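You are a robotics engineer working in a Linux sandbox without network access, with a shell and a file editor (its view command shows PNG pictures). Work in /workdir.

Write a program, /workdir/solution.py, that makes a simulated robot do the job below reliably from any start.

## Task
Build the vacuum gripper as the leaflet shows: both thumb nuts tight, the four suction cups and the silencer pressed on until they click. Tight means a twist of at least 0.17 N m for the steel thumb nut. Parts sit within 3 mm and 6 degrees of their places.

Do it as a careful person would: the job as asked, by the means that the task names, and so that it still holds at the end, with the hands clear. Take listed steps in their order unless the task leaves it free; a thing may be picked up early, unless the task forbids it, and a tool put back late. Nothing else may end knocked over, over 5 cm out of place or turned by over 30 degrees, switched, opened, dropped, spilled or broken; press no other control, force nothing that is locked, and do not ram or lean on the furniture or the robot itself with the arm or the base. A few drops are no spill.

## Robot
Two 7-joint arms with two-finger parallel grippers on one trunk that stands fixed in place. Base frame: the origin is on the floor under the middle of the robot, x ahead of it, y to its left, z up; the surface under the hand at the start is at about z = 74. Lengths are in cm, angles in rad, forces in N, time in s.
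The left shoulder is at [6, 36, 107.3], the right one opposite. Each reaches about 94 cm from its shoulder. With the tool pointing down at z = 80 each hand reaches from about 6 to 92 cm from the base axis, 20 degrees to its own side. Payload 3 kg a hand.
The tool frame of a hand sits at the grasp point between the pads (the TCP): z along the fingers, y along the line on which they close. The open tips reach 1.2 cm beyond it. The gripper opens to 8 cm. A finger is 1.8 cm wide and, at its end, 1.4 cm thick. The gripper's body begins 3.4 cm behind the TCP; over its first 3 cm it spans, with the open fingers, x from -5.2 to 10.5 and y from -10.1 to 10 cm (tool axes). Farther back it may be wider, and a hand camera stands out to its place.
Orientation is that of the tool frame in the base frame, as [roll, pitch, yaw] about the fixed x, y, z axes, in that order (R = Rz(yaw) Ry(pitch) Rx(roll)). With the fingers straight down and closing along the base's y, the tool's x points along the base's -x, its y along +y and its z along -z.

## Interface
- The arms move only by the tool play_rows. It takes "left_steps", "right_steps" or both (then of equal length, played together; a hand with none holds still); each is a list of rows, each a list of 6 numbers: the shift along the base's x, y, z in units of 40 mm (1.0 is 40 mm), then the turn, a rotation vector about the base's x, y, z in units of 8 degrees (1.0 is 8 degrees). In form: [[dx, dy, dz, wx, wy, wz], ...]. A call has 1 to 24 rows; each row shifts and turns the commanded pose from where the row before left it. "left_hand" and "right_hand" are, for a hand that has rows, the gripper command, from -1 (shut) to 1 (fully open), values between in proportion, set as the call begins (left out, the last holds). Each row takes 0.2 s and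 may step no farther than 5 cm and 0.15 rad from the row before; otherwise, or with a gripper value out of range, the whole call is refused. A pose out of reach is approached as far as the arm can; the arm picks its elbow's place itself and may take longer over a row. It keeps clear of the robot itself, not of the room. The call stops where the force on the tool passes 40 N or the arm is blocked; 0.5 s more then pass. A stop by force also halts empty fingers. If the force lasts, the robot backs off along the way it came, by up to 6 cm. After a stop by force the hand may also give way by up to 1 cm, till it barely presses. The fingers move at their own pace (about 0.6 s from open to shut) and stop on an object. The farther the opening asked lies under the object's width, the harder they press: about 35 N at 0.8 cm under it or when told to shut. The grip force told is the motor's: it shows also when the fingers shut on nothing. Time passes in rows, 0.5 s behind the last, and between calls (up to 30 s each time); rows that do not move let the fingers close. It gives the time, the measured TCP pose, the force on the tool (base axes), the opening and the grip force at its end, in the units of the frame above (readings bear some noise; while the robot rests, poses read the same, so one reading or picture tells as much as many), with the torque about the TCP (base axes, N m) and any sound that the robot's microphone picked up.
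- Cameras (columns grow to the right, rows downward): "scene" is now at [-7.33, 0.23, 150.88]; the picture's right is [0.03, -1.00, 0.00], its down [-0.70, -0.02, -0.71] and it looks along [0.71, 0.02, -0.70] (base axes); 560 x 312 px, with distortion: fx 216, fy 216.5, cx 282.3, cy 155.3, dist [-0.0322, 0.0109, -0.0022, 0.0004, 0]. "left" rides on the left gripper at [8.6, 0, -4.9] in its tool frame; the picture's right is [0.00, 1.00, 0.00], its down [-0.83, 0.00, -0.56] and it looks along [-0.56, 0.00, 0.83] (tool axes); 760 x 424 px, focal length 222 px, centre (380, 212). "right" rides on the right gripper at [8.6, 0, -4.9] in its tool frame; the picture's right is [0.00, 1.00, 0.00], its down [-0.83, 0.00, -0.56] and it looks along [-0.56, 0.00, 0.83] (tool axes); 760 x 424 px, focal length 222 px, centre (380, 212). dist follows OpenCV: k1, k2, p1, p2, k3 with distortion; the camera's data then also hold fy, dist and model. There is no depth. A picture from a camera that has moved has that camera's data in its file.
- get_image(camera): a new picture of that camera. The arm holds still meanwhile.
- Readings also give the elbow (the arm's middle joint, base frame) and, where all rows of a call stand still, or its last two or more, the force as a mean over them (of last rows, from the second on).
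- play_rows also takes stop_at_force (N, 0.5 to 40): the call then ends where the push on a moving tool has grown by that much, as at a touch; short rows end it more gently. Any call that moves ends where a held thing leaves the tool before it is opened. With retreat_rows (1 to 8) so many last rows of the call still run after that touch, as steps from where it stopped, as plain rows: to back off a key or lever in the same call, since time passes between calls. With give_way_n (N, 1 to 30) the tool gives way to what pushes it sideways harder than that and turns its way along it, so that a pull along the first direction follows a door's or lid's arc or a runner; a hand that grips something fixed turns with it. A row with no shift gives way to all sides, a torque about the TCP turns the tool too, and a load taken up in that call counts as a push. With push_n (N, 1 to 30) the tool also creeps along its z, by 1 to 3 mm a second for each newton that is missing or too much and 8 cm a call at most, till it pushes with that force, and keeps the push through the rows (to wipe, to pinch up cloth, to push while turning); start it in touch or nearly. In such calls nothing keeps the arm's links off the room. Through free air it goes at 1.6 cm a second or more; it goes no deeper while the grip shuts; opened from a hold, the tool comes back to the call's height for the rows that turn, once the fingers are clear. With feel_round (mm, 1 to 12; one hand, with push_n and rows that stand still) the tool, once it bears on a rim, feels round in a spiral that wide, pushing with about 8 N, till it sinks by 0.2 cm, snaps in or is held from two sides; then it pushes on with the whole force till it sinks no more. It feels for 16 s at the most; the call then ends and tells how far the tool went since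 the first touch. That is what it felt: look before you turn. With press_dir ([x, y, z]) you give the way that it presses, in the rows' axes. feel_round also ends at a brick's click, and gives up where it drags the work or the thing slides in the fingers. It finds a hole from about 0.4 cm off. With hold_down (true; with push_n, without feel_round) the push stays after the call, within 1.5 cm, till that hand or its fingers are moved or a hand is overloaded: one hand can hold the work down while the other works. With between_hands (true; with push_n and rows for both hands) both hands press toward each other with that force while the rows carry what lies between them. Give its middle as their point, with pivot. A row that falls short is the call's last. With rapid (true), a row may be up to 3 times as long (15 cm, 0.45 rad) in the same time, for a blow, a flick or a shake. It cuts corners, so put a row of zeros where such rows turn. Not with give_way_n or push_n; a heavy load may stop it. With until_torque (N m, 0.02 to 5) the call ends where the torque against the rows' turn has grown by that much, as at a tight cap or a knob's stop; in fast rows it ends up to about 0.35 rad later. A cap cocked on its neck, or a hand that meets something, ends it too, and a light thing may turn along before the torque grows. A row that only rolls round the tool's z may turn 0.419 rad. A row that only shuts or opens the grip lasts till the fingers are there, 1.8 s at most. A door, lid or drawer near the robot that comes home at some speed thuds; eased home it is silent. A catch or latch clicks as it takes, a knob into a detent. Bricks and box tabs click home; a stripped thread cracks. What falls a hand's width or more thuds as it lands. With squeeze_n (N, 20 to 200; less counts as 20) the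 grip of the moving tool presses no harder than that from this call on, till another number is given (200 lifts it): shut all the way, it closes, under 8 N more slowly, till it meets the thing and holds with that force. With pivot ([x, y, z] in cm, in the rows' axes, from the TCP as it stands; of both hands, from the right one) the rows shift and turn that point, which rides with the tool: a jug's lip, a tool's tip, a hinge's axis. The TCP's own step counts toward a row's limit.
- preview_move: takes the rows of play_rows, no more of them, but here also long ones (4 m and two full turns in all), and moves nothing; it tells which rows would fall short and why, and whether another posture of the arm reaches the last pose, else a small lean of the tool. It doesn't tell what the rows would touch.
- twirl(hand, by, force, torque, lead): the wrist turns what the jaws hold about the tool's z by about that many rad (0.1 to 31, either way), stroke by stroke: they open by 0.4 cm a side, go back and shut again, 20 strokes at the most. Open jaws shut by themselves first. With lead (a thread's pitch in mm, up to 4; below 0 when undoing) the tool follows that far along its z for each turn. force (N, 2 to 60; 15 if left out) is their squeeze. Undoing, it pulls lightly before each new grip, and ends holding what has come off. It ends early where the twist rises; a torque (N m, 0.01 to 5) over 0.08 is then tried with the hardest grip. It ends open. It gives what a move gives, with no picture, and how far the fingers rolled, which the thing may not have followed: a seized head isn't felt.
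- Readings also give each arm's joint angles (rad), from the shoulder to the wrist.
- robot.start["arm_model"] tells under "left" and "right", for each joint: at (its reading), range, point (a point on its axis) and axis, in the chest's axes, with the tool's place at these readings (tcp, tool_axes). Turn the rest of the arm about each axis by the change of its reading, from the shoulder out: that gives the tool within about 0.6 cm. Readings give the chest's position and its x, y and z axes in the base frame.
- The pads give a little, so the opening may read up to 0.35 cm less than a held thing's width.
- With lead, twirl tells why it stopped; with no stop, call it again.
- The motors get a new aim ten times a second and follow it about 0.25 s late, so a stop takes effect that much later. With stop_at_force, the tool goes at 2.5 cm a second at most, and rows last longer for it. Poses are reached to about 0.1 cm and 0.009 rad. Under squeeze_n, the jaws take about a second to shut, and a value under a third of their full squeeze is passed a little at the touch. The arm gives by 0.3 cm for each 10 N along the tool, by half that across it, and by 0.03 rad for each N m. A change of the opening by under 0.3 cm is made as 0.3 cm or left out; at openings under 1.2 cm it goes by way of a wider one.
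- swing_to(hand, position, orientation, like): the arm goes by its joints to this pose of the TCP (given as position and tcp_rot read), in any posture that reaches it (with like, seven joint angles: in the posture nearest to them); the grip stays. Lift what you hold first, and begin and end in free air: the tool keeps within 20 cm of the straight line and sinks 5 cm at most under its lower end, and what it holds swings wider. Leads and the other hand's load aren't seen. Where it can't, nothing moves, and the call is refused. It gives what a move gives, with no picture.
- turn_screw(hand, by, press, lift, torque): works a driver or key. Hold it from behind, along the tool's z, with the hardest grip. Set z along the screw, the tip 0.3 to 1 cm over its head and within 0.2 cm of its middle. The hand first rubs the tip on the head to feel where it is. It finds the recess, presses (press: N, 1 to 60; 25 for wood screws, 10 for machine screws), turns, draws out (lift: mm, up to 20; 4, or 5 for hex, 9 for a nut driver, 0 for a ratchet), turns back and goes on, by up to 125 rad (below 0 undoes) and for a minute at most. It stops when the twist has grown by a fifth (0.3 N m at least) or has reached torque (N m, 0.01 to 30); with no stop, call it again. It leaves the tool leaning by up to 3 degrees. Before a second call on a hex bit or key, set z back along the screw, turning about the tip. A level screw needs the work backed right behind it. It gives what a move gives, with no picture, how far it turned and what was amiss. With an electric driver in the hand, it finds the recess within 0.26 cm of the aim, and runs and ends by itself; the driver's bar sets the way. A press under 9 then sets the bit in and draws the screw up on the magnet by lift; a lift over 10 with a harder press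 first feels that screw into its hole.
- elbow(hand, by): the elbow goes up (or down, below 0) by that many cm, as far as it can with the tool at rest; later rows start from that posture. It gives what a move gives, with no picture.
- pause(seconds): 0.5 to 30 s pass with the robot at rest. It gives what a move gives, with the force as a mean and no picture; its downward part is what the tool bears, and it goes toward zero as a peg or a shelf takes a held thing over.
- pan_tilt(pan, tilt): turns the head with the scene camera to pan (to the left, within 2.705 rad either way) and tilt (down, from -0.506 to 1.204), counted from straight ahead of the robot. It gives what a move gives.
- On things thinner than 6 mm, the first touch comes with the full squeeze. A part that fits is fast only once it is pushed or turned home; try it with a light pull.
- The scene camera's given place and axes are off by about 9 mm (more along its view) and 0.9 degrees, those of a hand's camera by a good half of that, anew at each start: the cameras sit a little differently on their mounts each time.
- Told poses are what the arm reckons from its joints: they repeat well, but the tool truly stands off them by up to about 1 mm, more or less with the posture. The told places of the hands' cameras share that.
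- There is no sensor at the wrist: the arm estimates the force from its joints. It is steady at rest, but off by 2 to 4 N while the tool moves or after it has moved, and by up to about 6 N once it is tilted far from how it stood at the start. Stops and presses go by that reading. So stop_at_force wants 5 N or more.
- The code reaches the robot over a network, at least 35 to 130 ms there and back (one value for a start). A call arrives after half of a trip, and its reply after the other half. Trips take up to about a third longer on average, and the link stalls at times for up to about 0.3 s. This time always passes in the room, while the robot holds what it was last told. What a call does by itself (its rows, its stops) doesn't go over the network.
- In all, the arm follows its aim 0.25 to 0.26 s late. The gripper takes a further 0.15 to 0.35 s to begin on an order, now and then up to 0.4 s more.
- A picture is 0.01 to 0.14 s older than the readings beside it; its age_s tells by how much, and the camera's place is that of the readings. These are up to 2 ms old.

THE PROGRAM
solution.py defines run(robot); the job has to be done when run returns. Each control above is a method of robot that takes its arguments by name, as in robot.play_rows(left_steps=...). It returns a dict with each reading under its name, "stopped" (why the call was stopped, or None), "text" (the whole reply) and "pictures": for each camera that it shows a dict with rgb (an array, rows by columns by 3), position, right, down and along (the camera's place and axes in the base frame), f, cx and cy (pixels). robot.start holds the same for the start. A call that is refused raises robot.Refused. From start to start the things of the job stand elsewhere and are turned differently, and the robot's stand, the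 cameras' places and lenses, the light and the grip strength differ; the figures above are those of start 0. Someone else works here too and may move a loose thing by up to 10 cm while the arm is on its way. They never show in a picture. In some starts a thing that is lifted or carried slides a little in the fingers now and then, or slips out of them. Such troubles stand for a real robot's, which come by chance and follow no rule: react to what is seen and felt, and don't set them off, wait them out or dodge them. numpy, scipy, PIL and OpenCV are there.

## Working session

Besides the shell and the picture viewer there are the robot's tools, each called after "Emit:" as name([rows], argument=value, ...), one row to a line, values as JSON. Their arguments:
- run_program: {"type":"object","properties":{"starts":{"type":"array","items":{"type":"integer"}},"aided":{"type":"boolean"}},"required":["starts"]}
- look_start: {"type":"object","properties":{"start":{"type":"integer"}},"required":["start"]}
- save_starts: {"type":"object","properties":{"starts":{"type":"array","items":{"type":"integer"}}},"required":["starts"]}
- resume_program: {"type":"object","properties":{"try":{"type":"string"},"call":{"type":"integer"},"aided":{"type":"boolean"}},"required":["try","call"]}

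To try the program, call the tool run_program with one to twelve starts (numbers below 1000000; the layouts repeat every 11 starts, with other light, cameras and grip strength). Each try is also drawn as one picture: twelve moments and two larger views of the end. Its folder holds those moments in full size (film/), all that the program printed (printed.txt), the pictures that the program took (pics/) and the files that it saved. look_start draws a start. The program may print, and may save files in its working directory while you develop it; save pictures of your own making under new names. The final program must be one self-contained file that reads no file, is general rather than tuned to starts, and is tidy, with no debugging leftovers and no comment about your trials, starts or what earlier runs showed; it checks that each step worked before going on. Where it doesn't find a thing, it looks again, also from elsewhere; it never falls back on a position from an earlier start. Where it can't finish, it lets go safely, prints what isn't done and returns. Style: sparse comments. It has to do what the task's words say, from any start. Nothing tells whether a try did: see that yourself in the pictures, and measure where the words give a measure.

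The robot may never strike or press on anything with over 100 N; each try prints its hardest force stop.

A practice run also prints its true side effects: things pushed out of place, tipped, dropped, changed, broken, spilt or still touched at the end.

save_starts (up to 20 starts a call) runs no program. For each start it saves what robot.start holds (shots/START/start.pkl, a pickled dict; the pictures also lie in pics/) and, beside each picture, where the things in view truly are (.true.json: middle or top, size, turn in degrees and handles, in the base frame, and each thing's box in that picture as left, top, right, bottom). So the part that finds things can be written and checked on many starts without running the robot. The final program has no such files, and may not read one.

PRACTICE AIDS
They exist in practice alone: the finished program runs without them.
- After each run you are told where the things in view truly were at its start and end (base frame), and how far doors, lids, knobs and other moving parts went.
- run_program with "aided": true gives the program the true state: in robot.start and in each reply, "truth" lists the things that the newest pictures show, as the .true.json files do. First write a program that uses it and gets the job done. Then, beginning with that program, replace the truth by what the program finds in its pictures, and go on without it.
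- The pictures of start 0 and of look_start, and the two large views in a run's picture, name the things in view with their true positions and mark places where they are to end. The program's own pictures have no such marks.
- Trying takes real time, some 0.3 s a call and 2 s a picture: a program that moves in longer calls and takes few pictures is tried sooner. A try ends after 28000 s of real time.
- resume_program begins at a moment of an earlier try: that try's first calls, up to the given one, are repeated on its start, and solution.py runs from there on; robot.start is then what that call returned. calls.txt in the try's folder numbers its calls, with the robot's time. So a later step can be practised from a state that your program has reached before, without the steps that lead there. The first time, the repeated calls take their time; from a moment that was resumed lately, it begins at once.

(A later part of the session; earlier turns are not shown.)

```bash
cd /workdir/dev; cat p4_find.py p5_plan.py; cat hooks.py tr.sh build.py
```

```text
# ---------------------------------------------------------------- finding things

CELL = 0.4
CELLS = grid(np.arange(48, 108, CELL), np.arange(-68, 68, CELL), [TABLE])[:, :, 0]
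STEPS = [("stem", [pose(p=(x, y, 1.0)) for x, y in SOCKETS]), ("bar", [pose(p=(x, y, DECK)) for x, y in STUDS]),
         ("nut", [pose(p=(x, y, DECK + 1)) for x, y in STUDS]), ("cup", [pose(p=(x, y, 4.4)) for x, y in SOCKETS]),
         ("silencer", [pose(p=(*PORT, DECK - 1.2))])]
# How far above its seat a part stops sliding and has to be screwed or pressed.
CATCH = {"stem": 0.0, "bar": 0.0, "nut": 0.6, "cup": 0.15, "silencer": 0.45}
IN_REACH = np.hypot(CELLS[..., 0] - 6, abs(CELLS[..., 1]) - 36) < 95


def cell_index(points):
    index = np.rint((points[..., :2] - CELLS[0, 0, :2]) / CELL).astype(int)
    return tuple(np.clip(index[..., k], 0, CELLS.shape[k] - 1) for k in (0, 1))


def distance_map(points):
    free = np.ones(CELLS.shape[:2], bool)
    free[cell_index(points)] = False
    return ndimage.distance_transform_edt(free) * CELL


def table_top(views):
    """Map of the table's top; the views then ignore whatever lies beyond it."""
    labels, _ = ndimage.label(ndimage.binary_opening(evidence(views, ["any"], CELLS)[0] < 0.35, np.ones((5, 5))))
    bare = labels == np.bincount(labels[labels > 0]).argmax()
    top = cv2.fillConvexPoly(np.zeros(bare.shape, np.uint8), cv2.convexHull(np.argwhere(bare)[:, ::-1]), 1) > 0
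    for view in views:
        pixels = grid(*(np.arange(n) for n in view.usable.shape))[..., ::-1].reshape(-1, 2)
        view.usable = view.usable & top[cell_index(view.back_project(pixels, TABLE))].reshape(view.usable.shape)
    return top


def rest_poses(kind):
    """The ways in which a turned part can lie on a level top, with its middle over the origin."""
    shape = SHAPES[kind]
    slant = {"cup": 1.36, "stem": 1.645}.get(kind, np.pi / 2)
    turns = [np.eye(3), rot(X * np.pi)] + [rot(Z * a) @ rot(Y * slant) for a in ROUND]
    rim = np.vstack([r * radial(ROUND) + z * Z for r, z in shape.profile])
    return [pose(R, [*-(R @ shape.middle)[:2], -(rim @ R[2]).min()]) for R in turns]


def settle(thing):
    """Puts a part that is nearly at rest on the table exactly so."""
    lathe = len(thing.shape.profile) > 0
    for rest in rest_poses(thing.kind)[:3] if lathe else [np.eye(4)]:
        heading = thing.T[:3, 2 if lathe else 0]
        T = pose(rot(Z * np.arctan2(heading[1], heading[0])), [*thing.middle[:2], TABLE]) @ rest
        if T[:3, 2] @ thing.T[:3, 2] > np.cos(0.2) and abs(apply(T, thing.shape.middle)[2] - thing.middle[2]) < 0.4:
            thing.T = T


def refit(views, thing, others, slack=0.4, starts=()):
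    """Fits a resting thing, if need be from starts to either side, and keeps the best match."""
    others, tries = [t for t in others if t is not thing], []
    along = unit(thing.T[:3, 0 if thing.upright else 2] * [1, 1, 0] + 1e-3 * X)
    sides = (0 * along, along, -along, np.cross(Z, along), np.cross(along, Z))
    for T in starts or [shifted(thing.T, slack * d) for d in sides]:
        tries.append(thing.at(T))
        fit(views, {tries[-1]: FLAT}, others, reaches=(5, 4, 3, 2, 2))
        if tries[-1].support > 0.8:
            break
    best = max(tries, key=lambda t: t.support)
    thing.T, thing.support = best.T, best.support


def nearest_views(views, point):
    return sorted(views, key=lambda view: -evidence([view], [], point)[0])[:6]


def find_flat(views, kind, count, known, slots=()):
    """Places where the top face of a manifold, bar or nut stands out against the table."""
    shape, height = SHAPES[kind], {"manifold": DECK, "bar": 1.0, "nut": 1.4}[kind]
    kinds = ["any", "bar", "cup", "stem", "silencer"]
    solid, dark, *colours, _ = (np.nan_to_num(e) for e in evidence(views, kinds, CELLS + height * Z))
    inner = {"manifold": solid ** 2, "bar": solid * (solid + dark) / 2, "nut": solid ** 2 - 2 * sum(colours)}[kind]
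    outer = solid ** 2
    if known:
        gap = distance_map(np.vstack([thing.cloud for thing in known]))
        inner, outer = np.where(gap < 0.1, 0, inner), np.where(gap < 0.5, 0.3, outer)
    n = int((np.hypot(*np.maximum(shape.high, -shape.low)[:2]) + 1.2) / CELL)
    patch = grid(*[CELL * np.arange(-n, n + 1)] * 2, [0.5])[:, :, 0]
    best, heading = np.full(solid.shape, -1.0), np.zeros(solid.shape)
    for angle in np.arange(0, {"manifold": 2 * np.pi, "bar": np.pi, "nut": 0.01}[kind], np.radians(5)):
        d = shape.distance(patch @ rot(Z * angle))
        face, ring = d < -0.15, (d > 0.2) & (d < 0.8)
        score = cv2.filter2D(inner.astype(np.float32), -1, face / face.sum()) - \
            cv2.filter2D(outer.astype(np.float32), -1, ring / ring.sum())
        heading[score > best] = angle
        best = np.maximum(best, score)
    best, found = best * IN_REACH, []
    while len(found) < count + 3 and best.max() > 0.3 and sum(t.support + t.score > 1.35 for t in found) < count:
        k = np.unravel_index(best.argmax(), best.shape)
        thing = Thing(kind, pose(rot(Z * heading[k]), CELLS[k]), slots=slots)
        thing.score = best[k]
        best[thing.distance(CELLS + 0.5 * Z) < (4.0 if kind == "manifold" else 1.0)] = -1
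        refit(nearest_views(views, thing.middle), thing, known + found, 0.5)
        found.append(thing)
    return best_of(found, count)


def identify(views, kind, spot, known):
    """The pose that best explains a coloured part near a spot: on the table or else on top of something."""
    shape, spacing, low = SHAPES[kind], 0.2, spot - [4.6, 4.6, 0.8]
    block = np.nan_to_num(evidence(views, [kind], low + grid(*(spacing * np.arange(n) for n in (47, 47, 40))))[0])
    core, shell = shape.layer(-9, -0.12, 0.3), shape.layer(0.15, 0.5, 0.4)
    tried = []
    for level in (0.0, 1.8, 0.9):
        places = spot + grid(*[np.arange(-1.6, 1.7, spacing)] * 2, [level]).reshape(-1, 3)
        options = []
        for T in rest_poses(kind):
            inside, around = (block[tuple(np.rint((places[:, None] + apply(T, p) - low) / spacing).astype(int).T)].mean(0)
                              for p in (core, shell))
            score = inside - 0.5 * around
            options.append(Thing(kind, shifted(T, places[score.argmax()])))
            options[-1].score = score.max() - 0.15 * (level > 0)
        lying = np.argmax([t.score for t in options[2:]])
        for k in [0, 1] + [2 + (lying + d) % len(ROUND) for d in (0, 16, 2, 18, -2, 14, 8, 24)]:
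            if options[k].score > max(t.score for t in options) - 0.25:
                fit(views, {options[k]: LOOSE if level else FLAT}, known, reaches=(5, 4, 3, 2))
                tried.append(options[k])
                if options[k].support > 0.82:
                    return options[k]
        best = max(tried, key=lambda t: t.support + t.score)
        refit(views, best, known)
        if best.support > 0.72:
            break
    return best


def find_coloured(views, kind, count, known):
    """Stems, cups or silencers, each with the way it lies."""
    cells, found = np.stack([CELLS + h * Z for h in (0.8, 1.7, 2.6)]), []
    heat = ndimage.uniform_filter(np.nan_to_num(evidence(views, [kind], cells)[0]), (1, 2, 2))
    heat = IN_REACH * (heat - 0.8 * ndimage.uniform_filter(heat, (1, 15, 15)))
    for thing in known:
        if thing.kind == kind:
            heat[thing.distance(cells) < 1.2] = 0
    for _ in range(count + 5):
        if heat.max() < 0.25 or sum(t.support > 0.72 for t in found) >= count:
            break
        spot = cells[np.unravel_index(heat.argmax(), heat.shape)] * [1, 1, 0] + TABLE * Z
        thing = identify(nearest_views(views, spot + Z), kind, spot, known + found)
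        heat[(thing.distance(cells) < 0.9) | (np.linalg.norm((cells - spot)[..., :2], axis=-1) < 1.1)] = 0
        if thing.support > 0.45 and all(np.linalg.norm(t.middle - thing.middle) > 1.0 for t in found):
            settle(thing)
            found.append(thing)
    return best_of(found, count)


def best_of(things, count):
    return sorted([t for t in things if t.support + t.score > 1.0], key=lambda t: -t.support - t.score)[:count]


class Slot:
    """A place on the manifold, and the part that sits there."""

    def __init__(self, kind, place):
        self.kind, self.place = kind, place
        self.filled = self.fast = False
        self.proud = 0.0

    def part(self, manifold):
        return Thing(self.kind, shifted(manifold.T @ self.place, max(self.proud, 0) * Z))


class Bench:
    """What stands where."""

    def __init__(self):
        self.slots = [Slot(kind, place) for kind, places in STEPS for place in places]
        self.manifold, self.loose, self.carried = None, [], None
        self.fixed = self.top = None
        self.calibrated = False

    def seat(self, slot):
        return self.manifold.T @ slot.place

    def things(self):
        return [self.manifold] + self.loose

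    def pieces(self, without=None):
        return [t for t in self.manifold.pieces(without) + self.loose if t is not without]

    def obstacles(self, without=None):
        return np.vstack([self.fixed] + [t.cloud for t in self.pieces(without)])

    def next_slots(self):
        """The unfinished places of the leaflet's first unfinished step."""
        todo = [slot for slot in self.slots if not slot.fast]
        return [slot for slot in todo if slot.kind == todo[0].kind]

    def lacking(self):
        """How many parts of each kind are neither mounted nor found."""
        known = [t.kind for t in self.loose + [self.carried] if t] + [slot.kind for slot in self.slots if slot.filled]
        return {kind: len(places) - known.count(kind) for kind, places in STEPS if known.count(kind) < len(places)}

    def inspect(self, views, slot):
        """Takes back what is believed of a slot where the pictures say otherwise."""
        seat = self.seat(slot)
        if slot.kind in ("bar", "nut"):
            tries = [Thing(slot.kind, shifted(seat, h * Z)) for h in np.arange(0, CATCH[slot.kind] + 0.1, 0.3)]
            for part in tries:
                fit(views, {part: SEATED}, self.pieces(slot), reaches=(8, 6, 4, 3, 2))
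            part = max(tries, key=lambda t: t.support)
            missing = part.support < 0.5 and not (slot.fast and slot.kind == "nut")
            if part.support > 0.65 and part.T[2, 3] > seat[2, 3] + 0.25:
                slot.proud, slot.fast = part.T[2, 3] - seat[2, 3], False
            self.seen = (self.manifold.support, part.support, part.T[:3, 3] - seat[:3, 3])  #dbg
        else:
            core = apply(seat, SHAPES[slot.kind].layer(-9, -0.15, 0.3))
            share = evidence(views, [slot.kind], core[core[:, 2] > TABLE + DECK + 1.1])[0]
            missing = np.mean(np.nan_to_num(share, nan=1.0)) < 0.2
            self.seen = (self.manifold.support, np.mean(np.nan_to_num(share, nan=1.0)))  #dbg
        if missing:
            slot.filled = slot.fast = False

    def find_fallen(self, views, kind):
        """Parts that have dropped onto the places meant for them."""
        found = []
        for slot in self.next_slots():
            if slot.kind == kind and not slot.filled:
                tries = [Thing(kind, shifted(self.seat(slot), h * Z)) for h in (0.2, 0.8, 1.6, 2.5)]
                for part in tries:
                    fit(nearest_views(views, part.middle), {part: LOOSE}, self.pieces())
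                found.append(max(tries, key=lambda t: t.support))
        return sorted([t for t in found if t.support > 0.62], key=lambda t: -t.support)[:self.lacking()[kind]]

    def update(self, views):
        """Finds everything anew; returns whether all that is needed was seen."""
        if not self.calibrated:
            align_cameras(views)
        self.top = table_top(views)
        self.manifold, self.loose = next(iter(find_flat(views, "manifold", 1, [], self.slots)), None), []
        if self.manifold is None:
            return False
        for slot in self.slots:
            if slot.filled:
                self.inspect(nearest_views(views, self.manifold.middle), slot)
        for least in (0.7, 0.5):
            for kind in ("bar", "stem", "nut", "cup", "silencer"):
                if kind in self.lacking():
                    finder = find_flat if kind in ("bar", "nut") else find_coloured
                    self.loose += finder(views, kind, self.lacking()[kind], self.pieces())
                    if not self.calibrated:
                        fit(views, {t: FLAT for t in self.things()}, reaches=(6, 5, 3, 2, 2), calibrate=True)
            for thing in [self.manifold] + self.loose:
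                refit(nearest_views(views, thing.middle), thing, self.things())
            self.loose = [t for t in self.loose if t.support > least]
            for kind in self.lacking() if self.calibrated else []:
                self.loose += self.find_fallen(views, kind)
            if not self.lacking():
                break
        self.calibrated = True
        self.map_fixed(views)
        return not self.lacking()

    def map_fixed(self, views):
        """Points on the holders and on the leaflet, which leans back from its foot."""
        solid = (evidence(views, ["any"], CELLS + 0.4 * Z)[0] > 0.85) & ndimage.binary_erosion(self.top, iterations=3)
        solid &= distance_map(np.vstack([t.cloud for t in self.pieces()])) > 0.7
        labels, n = ndimage.label(ndimage.binary_opening(solid, np.ones((4, 4))))
        clouds = [np.zeros((0, 3))]
        for k in range(1, n + 1):
            area = ndimage.binary_fill_holes(labels == k)
            tall = np.ptp(CELLS[area], axis=0).max() > 20 or CELLS[area][:, 0].max() > 100
            if tall:
                depth = np.maximum.accumulate(area, axis=0).cumsum(0) * CELL
                area, height = depth > 0, 2 * depth
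            else:
                height = np.full(area.shape, 1.8)
            rim = area & ~ndimage.binary_erosion(area, border_value=1)
            area[1::2] = area[:, 1::2] = False
            clouds += [CELLS[m] + f * height[m, None] * Z for m, f in ((area, 1), (rim, 1), (rim, 0.6), (rim, 0.2))]
        self.fixed = np.vstack(clouds)


# ---------------------------------------------------------------- planning

# Height of the pads' middle on a part's axis, and its width there. An end grip leaves room for a second hand.
GRIPS = {"stem": (2.05, 1.2), "nut": (0.95, 2.5), "cup": (1.0, 2.4), "silencer": (2.2, 1.5)}
END_GRIPS = {"stem": (0.2, 1.6), "cup": (0.1, 1.5), "silencer": (-0.05, 0.56)}
TAKE_OVER = {"stem": 2.7, "cup": 2.4, "silencer": 3.1}
YAWS = np.arange(24) * np.pi / 12
LEANS = [(pitch, 0) for pitch in (0, -0.2, 0.2, -0.35, -0.5, -0.62, -0.72, -0.82)] + \
    list(itertools.product((0, -0.2, -0.4), (-0.08, 0.08)))
PAD = 0.55


def heading(v):
    return np.arctan2(v[1], v[0])


class Grasp:
    """A pose of one hand round something of a given width."""

    def __init__(self, arm, T, width, cost=0.0, thing=None):
        self.arm, self.T, self.width, self.cost, self.thing = arm, T, width, cost, thing
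        self.opening = max(width, 1.3) + 0.9
        self.hold = thing and inv(T) @ thing.T

    def room(self, points):
        """How far the open hand stays from the points, and all but its fingers from the table."""
        boxes, wrist = hand_boxes(self.opening), self.arm.wrist(self.T)[0]
        near = apply(inv(self.T), points[np.linalg.norm(points - self.T[:3, 3], axis=1) < 17])
        return min(box_distance(boxes, near).min(initial=9), apply(self.T, corners(boxes[6:]))[:, 2].min() - TABLE - 0.3,
                   np.linalg.norm(points - wrist, axis=1).min() - WRIST, wrist[2] - WRIST - TABLE)


class Planner:
    def __init__(self, bot, bench):
        self.bot, self.bench = bot, bench
        self.random, self.variety = np.random.default_rng(0), 0.0

    def cheapest(self, options, points):
        """The grasps that touch nothing, best first; after troubles the order is varied."""
        queue = [(g.cost + self.variety * self.random.random(), k, False) for k, g in enumerate(options) if g.cost < np.inf]
        heapq.heapify(queue)
        while queue:
            cost, k, checked = heapq.heappop(queue)
            if checked:
                options[k].cost = cost
                yield options[k]
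            elif (room := options[k].room(points)) > 0.22:
                heapq.heappush(queue, (cost + 1.5 * max(1.2 - room, 0), k, True))

    def holds(self, thing, by_end):
        """Where a thing can be taken: point, yaws of the tool (None for any), width, cost."""
        T, shape = thing.T, thing.shape
        if thing.kind == "manifold":
            nuts = [slot for slot in self.bench.slots if slot.kind == "nut"]
            return [(apply(T, (*slot.place[:2, 3], 3.7)), None, 2.5 if slot.filled else 0.6, 0) for slot in nuts]
        if thing.kind == "bar":
            return [(apply(T, (x, 0, 0.95)), heading(T[:3, 0]) + YAWS[::12], 2.2, abs(x) / 2) for x in (0, -2, 2, -4.4, 4.4)]
        height, width = (END_GRIPS if by_end else GRIPS)[thing.kind]
        point, along = apply(T, Z * height), heading(T[:3, 2])
        if abs(T[2, 2]) > 0.8:
            return [(point, None, width, 0)] + [(point + 0.8 * Z, None, width, 2.5)] * (thing.kind == "stem")
        if by_end:
            return [(point, [along], width, 0)]
        return [(point + d * T[:3, 2], along + YAWS[::12], width, abs(d)) for d in (0, 0.6, -0.6, 1.2, -1.2)] + \
            [(thing.middle, along + YAWS[6::12], shape.high[2], 1.5)]

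    def grasps(self, thing, arms, leans=LEANS[:1], by_end=False, points=None):
        options, floor = [], thing.cloud[:, 2].min()
        for arm, (pitch, roll), (point, yaws, width, cost) in itertools.product(arms, leans, self.holds(thing, by_end)):
            if roll and yaws is None:
                continue
            T = np.array([backed(tool(point, yaw, pitch, roll), PAD)
                          for yaw in (heading(point - arm.shoulder) + YAWS if yaws is None else yaws)])
            tips = TIP * np.cos(pitch) + 0.9 * abs(np.sin(pitch)) + (width / 2 + 1.6) * abs(roll)
            T[:, 2, 3] = np.maximum(T[:, 2, 3], floor + 0.26 + tips)
            costs = cost + 3 * abs(pitch) + 15 * abs(roll) + arm.strain(T, -0.3 if len(leans) > 1 else 0.8)
            options += [Grasp(arm, pose_, width, c, thing) for pose_, c in zip(T, costs) if c < np.inf]
        return self.cheapest(options, self.bench.obstacles(thing) if points is None else points)

    def settings(self, grasp, poses, points):
        """The tool poses that bring a held thing to one of the given poses, best first."""
        T = np.array(poses) @ inv(grasp.hold)
        costs = grasp.arm.strain(T) + 0.1 * abs(grasp.arm.wrist(T)[2] - grasp.arm.wrist(grasp.T)[2])
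        options = zip(T, costs, map(grasp.thing.at, poses))
        return self.cheapest([Grasp(grasp.arm, pose_, grasp.width, c, thing) for pose_, c, thing in options], points)

    def seating(self, grasp, slots):
        """The best slot for a held part, with the tool pose there; or None."""
        points, found = self.bench.obstacles(grasp.thing), []
        for slot in slots:
            seats = [self.bench.seat(slot) @ pose(rot(Z * a)) for a in YAWS[::12 if slot.kind == "bar" else 1]]
            found += [(setting, slot) for setting in itertools.islice(self.settings(grasp, seats, points), 1)]
        return min(found, key=lambda f: f[0].cost + 0.5 * len(self.servers(f[1])), default=None)

    def servers(self, slot):
        return [arm for arm in self.bot.arms if arm.gets_to(self.bench.seat(slot)[:3, 3] + 1.3 * Z)]

    def takers(self, thing):
        """The arms that could do the next thing with a loose part."""
        slots = [slot for slot in self.bench.slots if slot.kind == thing.kind and not slot.filled]
        arms = [arm for arm in self.bot.arms if any(arm in self.servers(slot) for slot in slots)] or self.bot.arms
        if not thing.toppled:
            return arms
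        return [self.bot.other(arm) for arm in arms] if thing.kind == "silencer" else self.bot.arms

    def direct(self, parts, slots):
        """The best grasp from which one of the parts can be mounted, or None."""
        found = []
        for part in parts:
            for arm in self.takers(part) if part.upright else []:
                for grasp in itertools.islice(self.grasps(part, [arm]), 4):
                    balanced = abs(grasp.hold[0, 3]) < 2.5
                    if balanced and (seating := self.seating(grasp, slots)):
                        found.append((grasp.cost + seating[0].cost + 0.5 * arm.parked, grasp))
                        break
        return min(found, key=lambda f: f[0], default=[None, None])[1]

    def outlook(self):
        """The obstacles that will stand once all is built."""
        bench = self.bench
        return np.vstack([bench.fixed, bench.manifold.cloud] + [slot.part(bench.manifold).cloud for slot in bench.slots])

    def walled_in(self, thing):
        """Whether the parts to be mounted would leave no way to take this one."""
        near = thing.kind != "stem" and self.bench.manifold.distance(thing.cloud).min() < 12
        return near and not any(self.grasps(thing, self.bot.arms, LEANS, points=self.outlook()))

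    def spot(self, grasp, R, avoid=np.zeros((0, 3))):
        """Tool pose that sets a held part down, resting as R has it, in a free place; or None."""
        bench, part = self.bench, Thing(grasp.thing.kind, pose(R))
        part.T = shifted(part.T, -part.middle * [1, 1, 0] - part.cloud[:, 2].min() * Z)
        points, takers = bench.obstacles(grasp.thing), self.takers(part)
        later = np.vstack([points, self.outlook()])
        gap = np.minimum(distance_map(np.vstack([points, avoid])), ndimage.distance_transform_edt(bench.top) * CELL - 2)
        reach = [arm.gets_to(CELLS + 2 * Z, 3.0) for arm in self.bot.arms]
        cost = 0.03 * np.linalg.norm(CELLS - bench.manifold.middle, axis=-1) - np.minimum(gap, 6) - \
            0.4 * np.minimum(distance_map(np.vstack([bench.manifold.cloud, avoid])), 10) - 0.7 * np.all(reach, 0)
        cost[~np.any([r for r, arm in zip(reach, self.bot.arms) if arm in takers], 0) | (gap < 2.6)] = np.inf
        cost[~grasp.arm.gets_to(CELLS + 2 * Z, 3.0 - 14 * np.hypot(*(R @ grasp.hold[2, :3])[:2]))] = np.inf
        for _ in range(40):
            if cost.min() == np.inf:
                break
            cell = CELLS[np.unravel_index(cost.argmin(), cost.shape)]
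            cost[np.linalg.norm(CELLS - cell, axis=-1) < 2.5] = np.inf
            poses = [pose(rot(Z * a), cell) @ part.T for a in YAWS]
            poses = [T for T in poses if gap[cell_index(apply(T, part.shape.cloud))].min() > 1.4]
            for setting in itertools.islice(self.settings(grasp, poses, points), 6) if poses else []:
                grasps = self.grasps(setting.thing, takers, by_end=part.toppled, points=later)
                if any(part.toppled or abs(g.hold[0, 3]) < 1 for g in grasps):
                    return setting
        return None

    def relay(self, thing, avoid=np.zeros((0, 3))):
        """A grasp and a tool pose that move a part to a better place, or None."""
        found = []
        for arm in self.bot.arms:
            for grasp in itertools.islice(self.grasps(thing, [arm], LEANS), 0, 7, 3):
                if setting := self.spot(grasp, thing.T[:3, :3], avoid):
                    found.append((grasp, setting))
                    break
        return min(found, key=lambda f: f[0].cost + f[1].cost, default=None)

    def meetings(self, grasp):
        """Pairs of tool poses in which the other hand can take a part along its axis, best first."""
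        giver, taker = grasp.arm, self.bot.other(grasp.arm)
        z, point = -grasp.hold[:3, 2], apply(grasp.hold, Z * TAKE_OVER[grasp.thing.kind])
        across, found = unit((Z - z) * [1, 0, 1]), []
        own = np.column_stack([across, Y, np.cross(across, Y)])
        for y in (Y, -Y):
            x = unit(np.cross(y, z))
            if x[2] < -0.3:
                continue
            for angle, skew, far in itertools.product(YAWS, (0, 0.4, -0.4), (54, 62)):
                world = rot(Z * skew) @ rot(Y * angle) @ np.column_stack([-giver.out * Y, X, giver.out * Z])
                A = pose(world @ own.T, (far, 0, 95))
                B = A @ pose(np.column_stack([x, np.cross(z, x), z]), point)
                lean = sum(0.5 * T[2, 2] - 0.3 * T[0, 2] + 0.3 * abs(T[2, 1]) for T in (A, B))
                found.append((giver.strain(A, 3) + taker.strain(B, 3) + lean + 0.5 * abs(skew), A, B))
        return [(A, B) for cost, A, B in sorted(found, key=lambda f: f[0]) if cost < np.inf]

    def haul(self):
        """How to pull the manifold into reach: grasp, shift, ground that it sweeps, parts in its way."""
        bench, manifold, found = self.bench, self.bench.manifold, []
        outline = manifold.cloud[manifold.shape.cloud[:, 2] == 0]
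        seats = np.array([bench.seat(slot)[:3, 3] + 1.3 * Z for slot in bench.slots])
        gap = np.minimum(distance_map(bench.fixed), ndimage.distance_transform_edt(bench.top) * CELL - 1)
        gaps = [distance_map(thing.cloud) for thing in bench.loose]
        middles = np.array([thing.middle for thing in bench.loose]).reshape(-1, 3)
        for arm in self.bot.arms:
            grasp = next(self.grasps(manifold, [arm], LEANS), None)
            for shift in grid(np.arange(-26, 3, 2), np.arange(-20, 21, 2), [0]).reshape(-1, 3) if grasp else []:
                if arm.strain(shifted(grasp.T, shift), -0.3) == np.inf:
                    continue
                ways = [trail(manifold, backed(grasp.T, -PAD)[:3, 3], shift, play) for play in (0.2, 1.1)]
                ends = np.vstack([apply(way[-1], seats) for way in ways])
                servers = [a for a in self.bot.arms if a.gets_to(ends, 2.2).all()]
                if not servers:
                    continue
                swept = np.vstack([apply(T, outline) for way in ways for T in way[1:]])
                cells = cell_index(swept)
                if gap[cells].min() < min(1.0, gap[cell_index(outline)].min()):
                    continue
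                blocking = [thing for thing, g in zip(bench.loose, gaps) if g[cells].min() < 1.0]
                unreached = ~np.any([a.gets_to(middles) for a in servers], 0)
                cost = grasp.cost + 0.06 * np.linalg.norm(shift) + 1.3 * len(blocking) + 0.8 * unreached.sum()
                found.append((cost, grasp, shift, swept, blocking))
        return min(found, key=lambda f: f[0], default=[None])[1:]


def trail(manifold, pin, shift, play):
    """The motions of the manifold while it is pulled by one point and swings in behind it."""
    n = int(np.linalg.norm(shift) / 1.5) + 1
    motions = [np.eye(4)]
    for k in range(1, n + 1):
        lever = (apply(motions[-1], pin) - apply(motions[-1] @ manifold.T, (0.5, 0, 0))) * [1, 1, 0]
        angle = play * np.cross(lever, shift / n)[2] / (22 + lever @ lever)
        motions.append(turned(shifted(motions[-1], shift / n), Z * angle, pin + shift * k / n))
    return motions


import pickle, time
LOG = []
JOBS = []


def STATE():
    if not JOBS or JOBS[0].bench.manifold is None: return None
    b = JOBS[0].bench
    return dict(manifold=b.manifold.T, loose=[(t.kind, t.T) for t in b.loose], slots=[(s.filled, s.fast) for s in b.slots], truth=JOBS[0].bot.reading.get('truth'))


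T0 = time.time()


def keep(view, picture, arm):
    LOG.append(dict(side=arm.side, pic=picture, pose=arm.pose, opening=arm.read("opening"), error=arm.camera.error.copy(),
                    table=arm.camera.table, clock=arm.bot.reading["clock"], call=arm.bot.calls, held=arm.held and arm.held.thing.kind,
                    hold=arm.held and arm.held.hold.copy(), state=STATE()))
    pickle.dump(LOG[-1], open(f"view{len(LOG):03d}.pkl", "wb"))
    arm.bot.calls += 1


def noted(bot):
    bot.calls += 1
    r = bot.reading
    keys = ("position", "joint angles", "elbow", "ft_force", "ft_torque", "opening")
    pickle.dump(dict(call=bot.calls, clock=r["clock"], real=time.time() - T0, text=r["text"], **{f"{s}_{k}": r.get(f"{s}_{k}") for s in SIDES for k in keys + ("tcp_rot",)}), open("calls.pkl", "ab"))
    odd = [line for line in r["text"].split("\n") if any(w in line for w in ("short", "heard", "blocked", "left the", "clear of"))]
    if odd: say(bot, "  text", " | ".join(odd)[:330])


Bot.calls = 0


def say(bot, *a):
    with np.printoptions(precision=2, suppress=True, linewidth=200):
        print(f"[{bot.calls} v{len(LOG)} t{bot.reading['clock']:.0f}]", *[round(float(x), 2) if isinstance(x, (float, np.floating)) else x for x in a], file=open("trace.txt", "a"))


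def show(job):
    JOBS[:] = [job]
    b = job.bench
    say(job.bot, "survey", b.manifold and b.manifold.T[:2, 3], b.manifold and np.degrees(heading(b.manifold.T[:, 0])), b.manifold and b.manifold.support, "lacking", b.lacking(),
        " ".join(f"{t.kind[:3]}{t.middle[:2].round(1).tolist()}{'' if t.upright else 'L'}:{t.support:.2f}" for t in b.loose))
#!/bin/bash
# condensed trace
grep -v "  opening\|  sight" /workdir/runs/$1/trace.txt | sed 's/^\[\([0-9]*\) /[\1,/; s/ \[ *-*0\. *-*0\. *-1\. *\]$//' | cut -c1-${2:-150} | awk '/stroke/{printf "%s/%s ", $4,$6; next} /press/{if($0~/snap/) print; next} {print}'
import sys,glob,os
mode=sys.argv[1]
parts=[open(f).read() for f in sorted(glob.glob('/workdir/dev/p[1-6]_*.py'))]
s=''.join(parts)
if mode=='final': s=''.join(l for l in s.splitlines(True) if '#dbg' not in l)
else:
    s+=open('/workdir/dev/hooks.py').read()
    for f in sys.argv[2:]: s+='\n\n'+open(f).read()
compile(s,'solution.py','exec')
open('/workdir/solution.py','w').write(s); print(len(s.splitlines()),'lines')
```

Emit:
run_program(starts=[0,6,7,2], aided=true)

```text
start 0: the program ran to its end; ended at 754 s after 402 calls; force stops 0; side effects: none; picture: runs/020_start0/film.png
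truly, at the start (base frame, cm): gripper manifold middle [73.6, 6.5, 76.2], turned -94.0 degrees; brass cup stem middle [58.1, 8.5, 76.1], turned 74.0 degrees; brass cup stem middle [86.1, 2.6, 76.1], turned 50.0 degrees; brass cup stem middle [77.2, 34.5, 76.1], turned -14.0 degrees; brass cup stem middle [92.0, -12.2, 76.1], turned -96.0 degrees; clamp bar middle [63.1, 35.3, 74.5], turned 16.0 degrees; clamp bar middle [82.7, 12.1, 74.5], turned -105.0 degrees; suction cup middle [71.3, 20.4, 75.1], turned -26.0 degrees; suction cup middle [64.5, 12.2, 75.1], turned 116.0 degrees; suction cup middle [70.6, -29.8, 75.1], turned 26.0 degrees; suction cup middle [62.4, -21.5, 75.1], turned 21.0 degrees; steel thumb nut middle [68.9, -14.6, 74.7], turned 30.0 degrees; steel thumb nut middle [60.9, -3.8, 74.7], turned -53.0 degrees; silencer cartridge middle [61.7, 20.8, 74.7], turned -95.0 degrees; silencer block middle [67.0, -7.0, 74.9], turned -90.0 degrees; cup board middle [80.5, -14.0, 74.7], turned -90.0 degrees
truly, at the end (base frame, cm): gripper manifold middle [73.5, 6.4, 76.2], turned -94.0 degrees; brass cup stem middle [76.1, 3.4, 77.1], turned 77.0 degrees; brass cup stem middle [71.0, 13.0, 77.1], turned 64.0 degrees; brass cup stem middle [76.8, 12.5, 77.1], turned -32.0 degrees; brass cup stem middle [70.3, 3.8, 77.1], turned -91.0 degrees; clamp bar middle [76.5, 8.0, 76.3], turned -94.0 degrees; clamp bar middle [70.7, 8.5, 76.3], turned -94.0 degrees; suction cup middle [76.8, 12.5, 79.5], turned -8.0 degrees; suction cup middle [76.1, 3.4, 79.5], turned -170.0 degrees; suction cup middle [70.3, 3.8, 79.5], turned 143.0 degrees; suction cup middle [71.0, 13.0, 79.5], turned 30.0 degrees; steel thumb nut middle [70.7, 8.4, 77.5], turned 65.0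 degrees; steel thumb nut middle [76.5, 8.0, 77.5], turned 29.0 degrees; silencer cartridge middle [73.0, 0.0, 76.3], turned -5.0 degrees; stem block middle [82.0, 26.0, 74.7], turned -90.0 degrees
Looking again: something lies where the stem was to go

start 6: the program ran to its end; ended at 1129 s after 565 calls; force stops 0; side effects: none; picture: runs/020_start6/film.png
truly, at the start (base frame, cm): gripper manifold middle [69.7, 9.9, 76.2], turned 156.0 degrees; brass cup stem middle [66.2, 40.2, 76.1], turned -28.0 degrees; brass cup stem middle [65.7, 28.5, 76.1], turned -175.0 degrees; brass cup stem middle [57.0, 14.9, 76.1], turned 126.0 degrees; brass cup stem middle [71.3, 27.2, 76.1], turned -14.0 degrees; clamp bar middle [57.4, 28.1, 74.5], turned -92.0 degrees; clamp bar middle [66.6, 22.7, 74.5], turned -177.0 degrees; suction cup middle [82.2, 18.0, 75.1], turned 167.0 degrees; suction cup middle [69.5, -17.8, 74.9], turned -75.0 degrees; suction cup middle [84.4, 5.9, 75.1], turned 145.0 degrees; suction cup middle [89.2, 20.1, 75.1], turned 165.0 degrees; steel thumb nut middle [89.0, 11.7, 74.7], turned -140.0 degrees; steel thumb nut middle [60.6, -19.1, 74.7], turned -16.0 degrees; silencer cartridge middle [77.4, 22.7, 74.7], turned -15.0 degrees; silencer block middle [67.0, -2.0, 74.9], turned -90.0 degrees; cup board middle [78.1, -14.1, 74.7], turned -118.0 degrees
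truly, at the end (base frame, cm): gripper manifold middle [66.8, 8.1, 76.2], turned -147.0 degrees; brass cup stem middle [62.9, 9.0, 77.1], turned -2.0 degrees; brass cup stem middle [70.6, 14.0, 77.1], turned -176.0 degrees; brass cup stem middle [73.7, 9.2, 77.1], turned 21.0 degrees; clamp bar middle [69.9, 6.7, 76.3], turned 33.0 degrees; clamp bar middle [66.8, 11.5, 76.3], turned -147.0 degrees; suction cup middle [73.7, 9.2, 79.5], turned 159.0 degrees; suction cup middle [62.9, 9.0, 79.5], turned -118.0 degrees; suction cup middle [70.6, 14.0, 79.5], turned 174.0 degrees; steel thumb nut middle [69.9, 6.7, 77.5], turned -124.0 degrees; steel thumb nut middle [66.7, 11.5, 77.5], turned -156.0 degrees; silencer cartridge middle [61.5, 4.6, 76.3], turned 33.0 degrees; stem block middle [82.0, 31.0, 74.7], turned -90.0 degrees
Looking again: the bar slipped out of the fingers
Looking again: no bar was found
Looking again: the manifold has shifted
Looking again: no stem was found
Looking again: no way was found to take a stem
Looking again: no stem was found
Not done: a stem is not mounted
Not done: a stem is not mounted
Not done: a stem is not mounted

start 7: the program ran to its end; ended at 1303 s after 593 calls; force stops 0; side effects: none; picture: runs/020_start7/film.png
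truly, at the start (base frame, cm): gripper manifold middle [80.2, 7.0, 76.2], turned -94.0 degrees; brass cup stem middle [67.9, 6.0, 76.1], turned -92.0 degrees; brass cup stem middle [68.5, 11.0, 76.1], turned -11.0 degrees; brass cup stem middle [63.5, 0.4, 76.1], turned 43.0 degrees; brass cup stem middle [70.0, -3.5, 76.1], turned -86.0 degrees; clamp bar middle [87.4, 30.9, 74.5], turned -19.0 degrees; clamp bar middle [68.5, 24.3, 74.5], turned -104.0 degrees; suction cup middle [65.5, -6.5, 75.1], turned 1.0 degrees; suction cup middle [67.5, -20.3, 75.1], turned 108.0 degrees; suction cup middle [71.0, -26.2, 75.1], turned 126.0 degrees; suction cup middle [88.5, -11.2, 75.1], turned 2.0 degrees; steel thumb nut middle [61.8, 5.0, 74.7], turned 97.0 degrees; steel thumb nut middle [71.9, -34.1, 74.7], turned -79.0 degrees; silencer cartridge middle [59.7, -10.1, 74.7], turned -36.0 degrees; stem block middle [82.0, 21.0, 74.7], turned -90.0 degrees; silencer block middle [67.0, -12.0, 74.9], turned -90.0 degrees
truly, at the end (base frame, cm): gripper manifold middle [71.5, 6.7, 76.2], turned -103.0 degrees; brass cup stem middle [73.7, 3.3, 77.1], turned -90.0 degrees; brass cup stem middle [70.1, 13.6, 77.1], turned -24.0 degrees; brass cup stem middle [75.8, 12.3, 77.1], turned 63.0 degrees; brass cup stem middle [68.0, 4.6, 77.1], turned -87.0 degrees; clamp bar middle [69.1, 9.1, 76.3], turned -103.0 degrees; clamp bar middle [74.7, 7.7, 76.3], turned -103.0 degrees; suction cup middle [75.8, 12.3, 79.5], turned 17.0 degrees; suction cup middle [68.0, 4.6, 79.5], turned 132.0 degrees; suction cup middle [73.7, 3.3, 79.5], turned 145.0 degrees; suction cup middle [70.1, 13.6, 79.5], turned 110.0 degrees; steel thumb nut middle [74.8, 7.8, 77.5], turned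 6.0 degrees; steel thumb nut middle [69.1, 9.1, 77.5], turned -35.0 degrees; silencer cartridge middle [70.1, 0.5, 76.3], turned -13.0 degrees
Looking again: no stem was found
Looking again: no stem was found
Looking again: no stem was found
Looking again: no stem was found
Looking again: no stem was found
Looking again: no stem was found
Not done: a stem is not mounted
Not done: a stem is not mounted

start 2: the program ran to its end; ended at 838 s after 413 calls; force stops 0; side effects: none; picture: runs/020_start2/film.png
truly, at the start (base frame, cm): gripper manifold middle [87.0, -5.5, 76.2], turned -92.0 degrees; brass cup stem middle [73.5, -8.4, 76.1], turned 64.0 degrees; brass cup stem middle [77.2, 3.9, 76.1], turned 66.0 degrees; brass cup stem middle [80.9, 19.1, 76.1], turned 84.0 degrees; brass cup stem middle [60.7, 1.6, 76.1], turned -71.0 degrees; clamp bar middle [73.8, -0.5, 74.5], turned -4.0 degrees; clamp bar middle [69.9, 18.2, 74.5], turned -172.0 degrees; suction cup middle [72.2, -13.2, 75.1], turned 162.0 degrees; suction cup middle [86.4, -16.7, 75.1], turned -76.0 degrees; suction cup middle [76.3, -45.3, 75.1], turned -94.0 degrees; suction cup middle [58.9, -42.8, 75.1], turned -11.0 degrees; steel thumb nut middle [57.7, -27.0, 74.7], turned 94.0 degrees; steel thumb nut middle [71.8, -45.6, 74.7], turned -14.0 degrees; silencer cartridge middle [64.0, 6.7, 74.7], turned 159.0 degrees; silencer block middle [67.0, -22.0, 74.9], turned -90.0 degrees; cup board middle [80.5, -29.0, 74.7], turned -90.0 degrees
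truly, at the end (base frame, cm): gripper manifold middle [67.6, -2.7, 76.2], turned -113.0 degrees; brass cup stem middle [72.8, 2.0, 77.1], turned 85.0 degrees; brass cup stem middle [67.4, 4.3, 77.1], turned 59.0 degrees; brass cup stem middle [69.1, -6.5, 77.1], turned 75.0 degrees; brass cup stem middle [63.8, -4.2, 77.1], turned -74.0 degrees; clamp bar middle [70.9, -2.2, 76.3], turned -114.0 degrees; clamp bar middle [65.6, 0.0, 76.3], turned 66.0 degrees; suction cup middle [72.8, 2.0, 79.5], turned 113.0 degrees; suction cup middle [67.4, 4.3, 79.5], turned -66.0 degrees; suction cup middle [69.1, -6.5, 79.5], turned -61.0 degrees; suction cup middle [63.8, -4.2, 79.5], turned 26.0 degrees; steel thumb nut middle [65.6, 0.1, 77.5], turned 118.0 degrees; steel thumb nut middle [70.9, -2.2, 77.5], turned 42.0 degrees; silencer cartridge middle [65.0, -8.6, 76.3], turned 157.0 degrees; silencer block middle [67.0, -22.0, 74.9], turned -90.0 degrees; cup board middle [80.5, -29.0, 74.7], turned -90.0 degrees
```

```bash
cd /workdir/dev; ./tr.sh 020_start7 170
```

```text
[18,v12 t12] survey [80.28  8.63] -93.8 0.93 lacking {} bar[87.3, 30.8]:0.92 bar[68.5, 24.2]:0.95 ste[67.8, 5.9]:0.93 ste[68.4, 10.9]:0.88 ste[69.9, -3.6]:0.91 ste[63.4, 
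[18,v12 t12] haul [-8  0  0] ['stem', 'stem']
[21,v13 t50] take stem right [67.97  5.94 76.15] seen 0.76 [ 0.15  0.06 -0.  ]
[26,v13 t59] set down None [-0.01 -0.02  0.05] [-0.1, -0.5, 3.5] [ 61.16 -17.22  76.6 ]
[27,v13 t61] haul [-8  0  0] ['stem']
[30,v14 t71] take stem left [68.49 10.87 76.15] seen 0.84 [ 0.1   0.01 -0.  ]
[35,v14 t81] set down None [-0.03  0.    0.01] [-3.7, 0.1, 8.8] [75.56 33.21 76.61]
[36,v14 t82] haul [-8  0  0] []
[38,v15 t87] take manifold left [80.21  6.88 76.2 ] seen 0.88 [0.05 0.05 0.  ]
[61,v27 t113] survey [72.38  8.16] -102.16 0.89 lacking {} bar[68.5, 24.2]:0.94 bar[87.3, 30.8]:0.95 ste[75.5, 33.2]:0.94 ste[70.0, -3.6]:0.87 ste[63.5, 0.2]:0.90 ste[61.
[64,v28 t136] take stem left [75.55 33.15 76.15] seen 0.88 [ 0.1  -0.08 -0.  ]
[73,v30 t149]   insert None [0.04 0.02 0.01] [1.2, 3.6, 4.9]
[76,v31 t151]   sits True True 0.84 0.74 spin -0.0
[78,v32 t155] take stem left [63.47  0.22 76.15] seen 0.83 [ 0.01  0.03 -0.  ]
[87,v34 t169]   insert None [0.04 0.01 0.04] [-0.6, 1.0, 2.0]
[90,v35 t171]   sits True True 0.79 0.6 spin -0.0
[92,v36 t175] take stem left [ 61.17 -17.41  76.15] seen 0.82 [-0.04 -0.04 -0.  ]
[101,v38 t189]   insert None [ 0.05 -0.02  0.03] [0.8, 0.5, 1.1]
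[104,v39 t191]   sits True True 0.86 0.53 spin -0.0
[106,v40 t194] take stem left [69.88 -3.65 76.15] seen 0.81 [-0.07 -0.04 -0.  ]
[114,v42 t206]   insert None [ 0.01 -0.01  0.01] [1.0, 1.0, 3.2]
[117,v43 t208]   sits True True 0.81 0.7 spin -0.0
[119,v44 t212] take bar left [68.49 24.18 74.5 ] seen 0.9 [ 0.01 -0.05  0.  ]
[128,v46 t227]   insert None [-0.01 -0.04  0.05] [-0.4, 2.4, 2.8]
[131,v47 t229]   sits True True 0.8 0.92 [-0.   -0.03 -0.03] spin 0.0
[133,v48 t234] take bar left [87.37 30.79 74.5 ] seen 0.93 [ 0.04 -0.06 -0.  ] [ 0.19 -0.06 -0.98]
[138,v48 t243] set down None [-0.03 -0.08  0.  ] [1.1, 0.8, 1.7] [71.96 25.29 75.66]
[141,v49 t246] take bar left [71.98 25.13 74.5 ] seen 0.96 [ 0.01  0.   -0.  ]
[150,v51 t263]   insert None [ 0.03 -0.01  0.12] [-0.7, 1.5, 2.1]
[153,v52 t265]   sits True True 0.77 0.93 [-0.01 -0.07 -0.  ] spin 0.0
[155,v53 t269] take nut left [61.79  4.89 74.7 ] seen 0.92 [0.01 0.07 0.  ]
[164,v55 t286]   insert None [ 0.   -0.06  0.03] [0.0, 2.2, 4.1]
0.83/0.0 1.66/0.0 2.49/0.0 3.33/0.0 4.16/0.0 4.99/0.0 5.82/0.0 5.98/0.0 [199,v55 t374]   felt twist [-0.14 -0.02] [ 0.12  0.18 -0.05  0.1   0.21  0.33  0.22]
6.08/0.21 [202,v56 t375]   sits True True 0.73 0.92 [0.01 0.   0.05] spin -0.01
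[205,v57 t390] take nut right [ 71.9  -34.18  74.7 ] seen 0.92 [-0.08 -0.09 -0.  ]
[214,v59 t408]   insert STOP [-0.    0.05  0.86] [0.0, 0.5, -1.0]
[215,v59 t410]   leant [0.01 0.05 0.87] [-3.2, -1.9, 6.1]
[216,v59 t412]   felt [-0.06 -0.01 -0.05] [0.3, 0.6, 0.5] 
[218,v59 t414]   insert None [-0.07 -0.02  0.05] [-1.0, 0.9, -0.4]
0.83/0.0 1.66/0.0 2.49/0.0 3.33/0.0 4.16/0.0 4.99/0.0 5.82/0.0 5.98/0.0 [260,v59 t512]   felt twist [0.07 0.03] [-0.04 -0.05  0.08  0.15  0.32  0.21  0.29  0.28  0.17  0.26  0.09  0.12  0.2   0.23]
6.17/0.28 [263,v60 t514]   sits True True 0.78 0.71 [-0.    0.02 -0.07] spin -0.01
[265,v61 t523] take cup right [ 67.57 -20.45  75.1 ] seen 0.86 [-0.    0.01  0.  ]
[274,v63 t541]   insert None [ 0.01 -0.02 -0.11] [0.8, 0.8, -0.2]
[278,v63 t546]   text heard: snap
[278,v63 t546]   press 1.6 [68.38  4.7  79.9 ] [-4.2 -1.2 21.6] heard: snap None
[282,v64 t550]   sits True True 0.8 1.0 spin -0.0
[284,v65 t554] take cup right [ 71.  -26.3  75.1] seen 0.87 [-0.03  0.03  0.  ]
[293,v67 t571]   insert None [ 0.02  0.02 -0.04] [0.4, 1.1, 0.2]
[297,v67 t576]   text heard: snap
[297,v67 t576]   press 1.6 [74.06  3.34 79.85] [-4.  -0.7 20.9] heard: snap None
[301,v68 t579]   sits True True 0.82 1.0 spin 0.0
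[304,v69 t588] take cup left [65.41 -6.64 75.1 ] seen 0.88 [-0.03  0.01  0.  ]
[313,v71 t608]   insert None [-0.02 -0.   -0.  ] [1.7, 2.1, 1.4]
[316,v71 t612]   text heard: snap
[316,v71 t612]   press 1.2 [75.92 12.12 79.9 ] [-1.4  2.8 19.9] heard: snap None
[320,v72 t615]   sits True True 0.73 1.0 spin 0.0
[323,v73 t625] take cup right [ 88.38 -11.27  75.1 ] seen 0.92 [-0.11 -0.01 -0.  ] [ 0.58  0.02 -0.81]
[328,v73 t637] set down None [0.08 0.07 0.05] [1.5, -0.5, 0.6] [ 65.68 -19.61  75.79]
[331,v74 t642] take cup right [ 66.29 -19.66  75.1 ] seen 0.86 [ 0.21 -0.13  0.  ]
[337,v74 t651] hand over [ 0.  1. -0.] [-0. -1. -0.] [1. 0. 0.] [54.  0. 95.]
[348,v75 t670] set down None [ 0.04 -0.04  0.07] [-0.3, 1.0, 3.8] [71.6 25.2 76.4]
[351,v76 t675] take cup left [71.6 25.  75.1] seen 0.87 [-0.04 -0.16  0.  ]
[360,v78 t697]   insert None [-0.01 -0.   -0.02] [0.8, 2.2, 2.6]
[364,v78 t702]   text heard: snap
[364,v78 t702]   press 1.6 [70.38 13.48 79.89] [-4.6  2.2 26.2] heard: snap None
[368,v79 t706]   sits True True 0.81 1.0 spin 0.01
[370,v80 t710] take silencer left [ 59.58 -10.27  74.75] seen 0.74 [-0.13 -0.01  0.  ]
[376,v80 t719] hand over [ 0.   -0.71 -0.71] [ 0.    0.71 -0.71] [1. 0. 0.] [54.  0. 95.]
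[390,v83 t746]   insert STOP [-0.01  0.02  0.38] [2.1, 1.3, 0.4]
[391,v83 t747]   leant [-0.01  0.02  0.38] [-0.8, -0.6, 6.2]
[392,v83 t764]   felt [ 0.01  0.02 -0.02] [-0.9, -3.8, 8.4] 
[394,v83 t765]   insert None [ 0.02  0.02 -0.02] [0.4, -3.5, 3.8]
[399,v83 t771]   text heard: snap
[399,v83 t771]   press 2.0 [70.29  0.53 77.74] [-3.2 -3.4 26. ] heard: snap None
[403,v84 t775]   sits True True 0.66 1.0 spin -0.01
[434,v104 t833] survey [71.89  8.3 ] -102.98 0.81 lacking {'stem': 2} 
[434,v104 t833] TROUBLE no stem was found
[466,v124 t922] survey [71.89  8.31] -102.97 0.8 lacking {'stem': 2} 
[466,v124 t922] TROUBLE no stem was found
[497,v144 t1008] survey [71.89  8.31] -102.92 0.79 lacking {'stem': 2} 
[497,v144 t1008] TROUBLE no stem was found
[528,v164 t1093] survey [71.89  8.3 ] -103.01 0.82 lacking {'stem': 2} 
[528,v164 t1093] TROUBLE no stem was found
[559,v184 t1179] survey [71.9   8.31] -102.98 0.8 lacking {'stem': 2} 
[559,v184 t1179] TROUBLE no stem was found
[590,v204 t1265] survey [71.9   8.31] -102.96 0.8 lacking {'stem': 2} 
[590,v204 t1265] TROUBLE no stem was found
[591,v204 t1298] swing left [58.01 54.03 95.01] [-1.5   0.44  1.21  2.17 -0.54  0.87  0.05]
```

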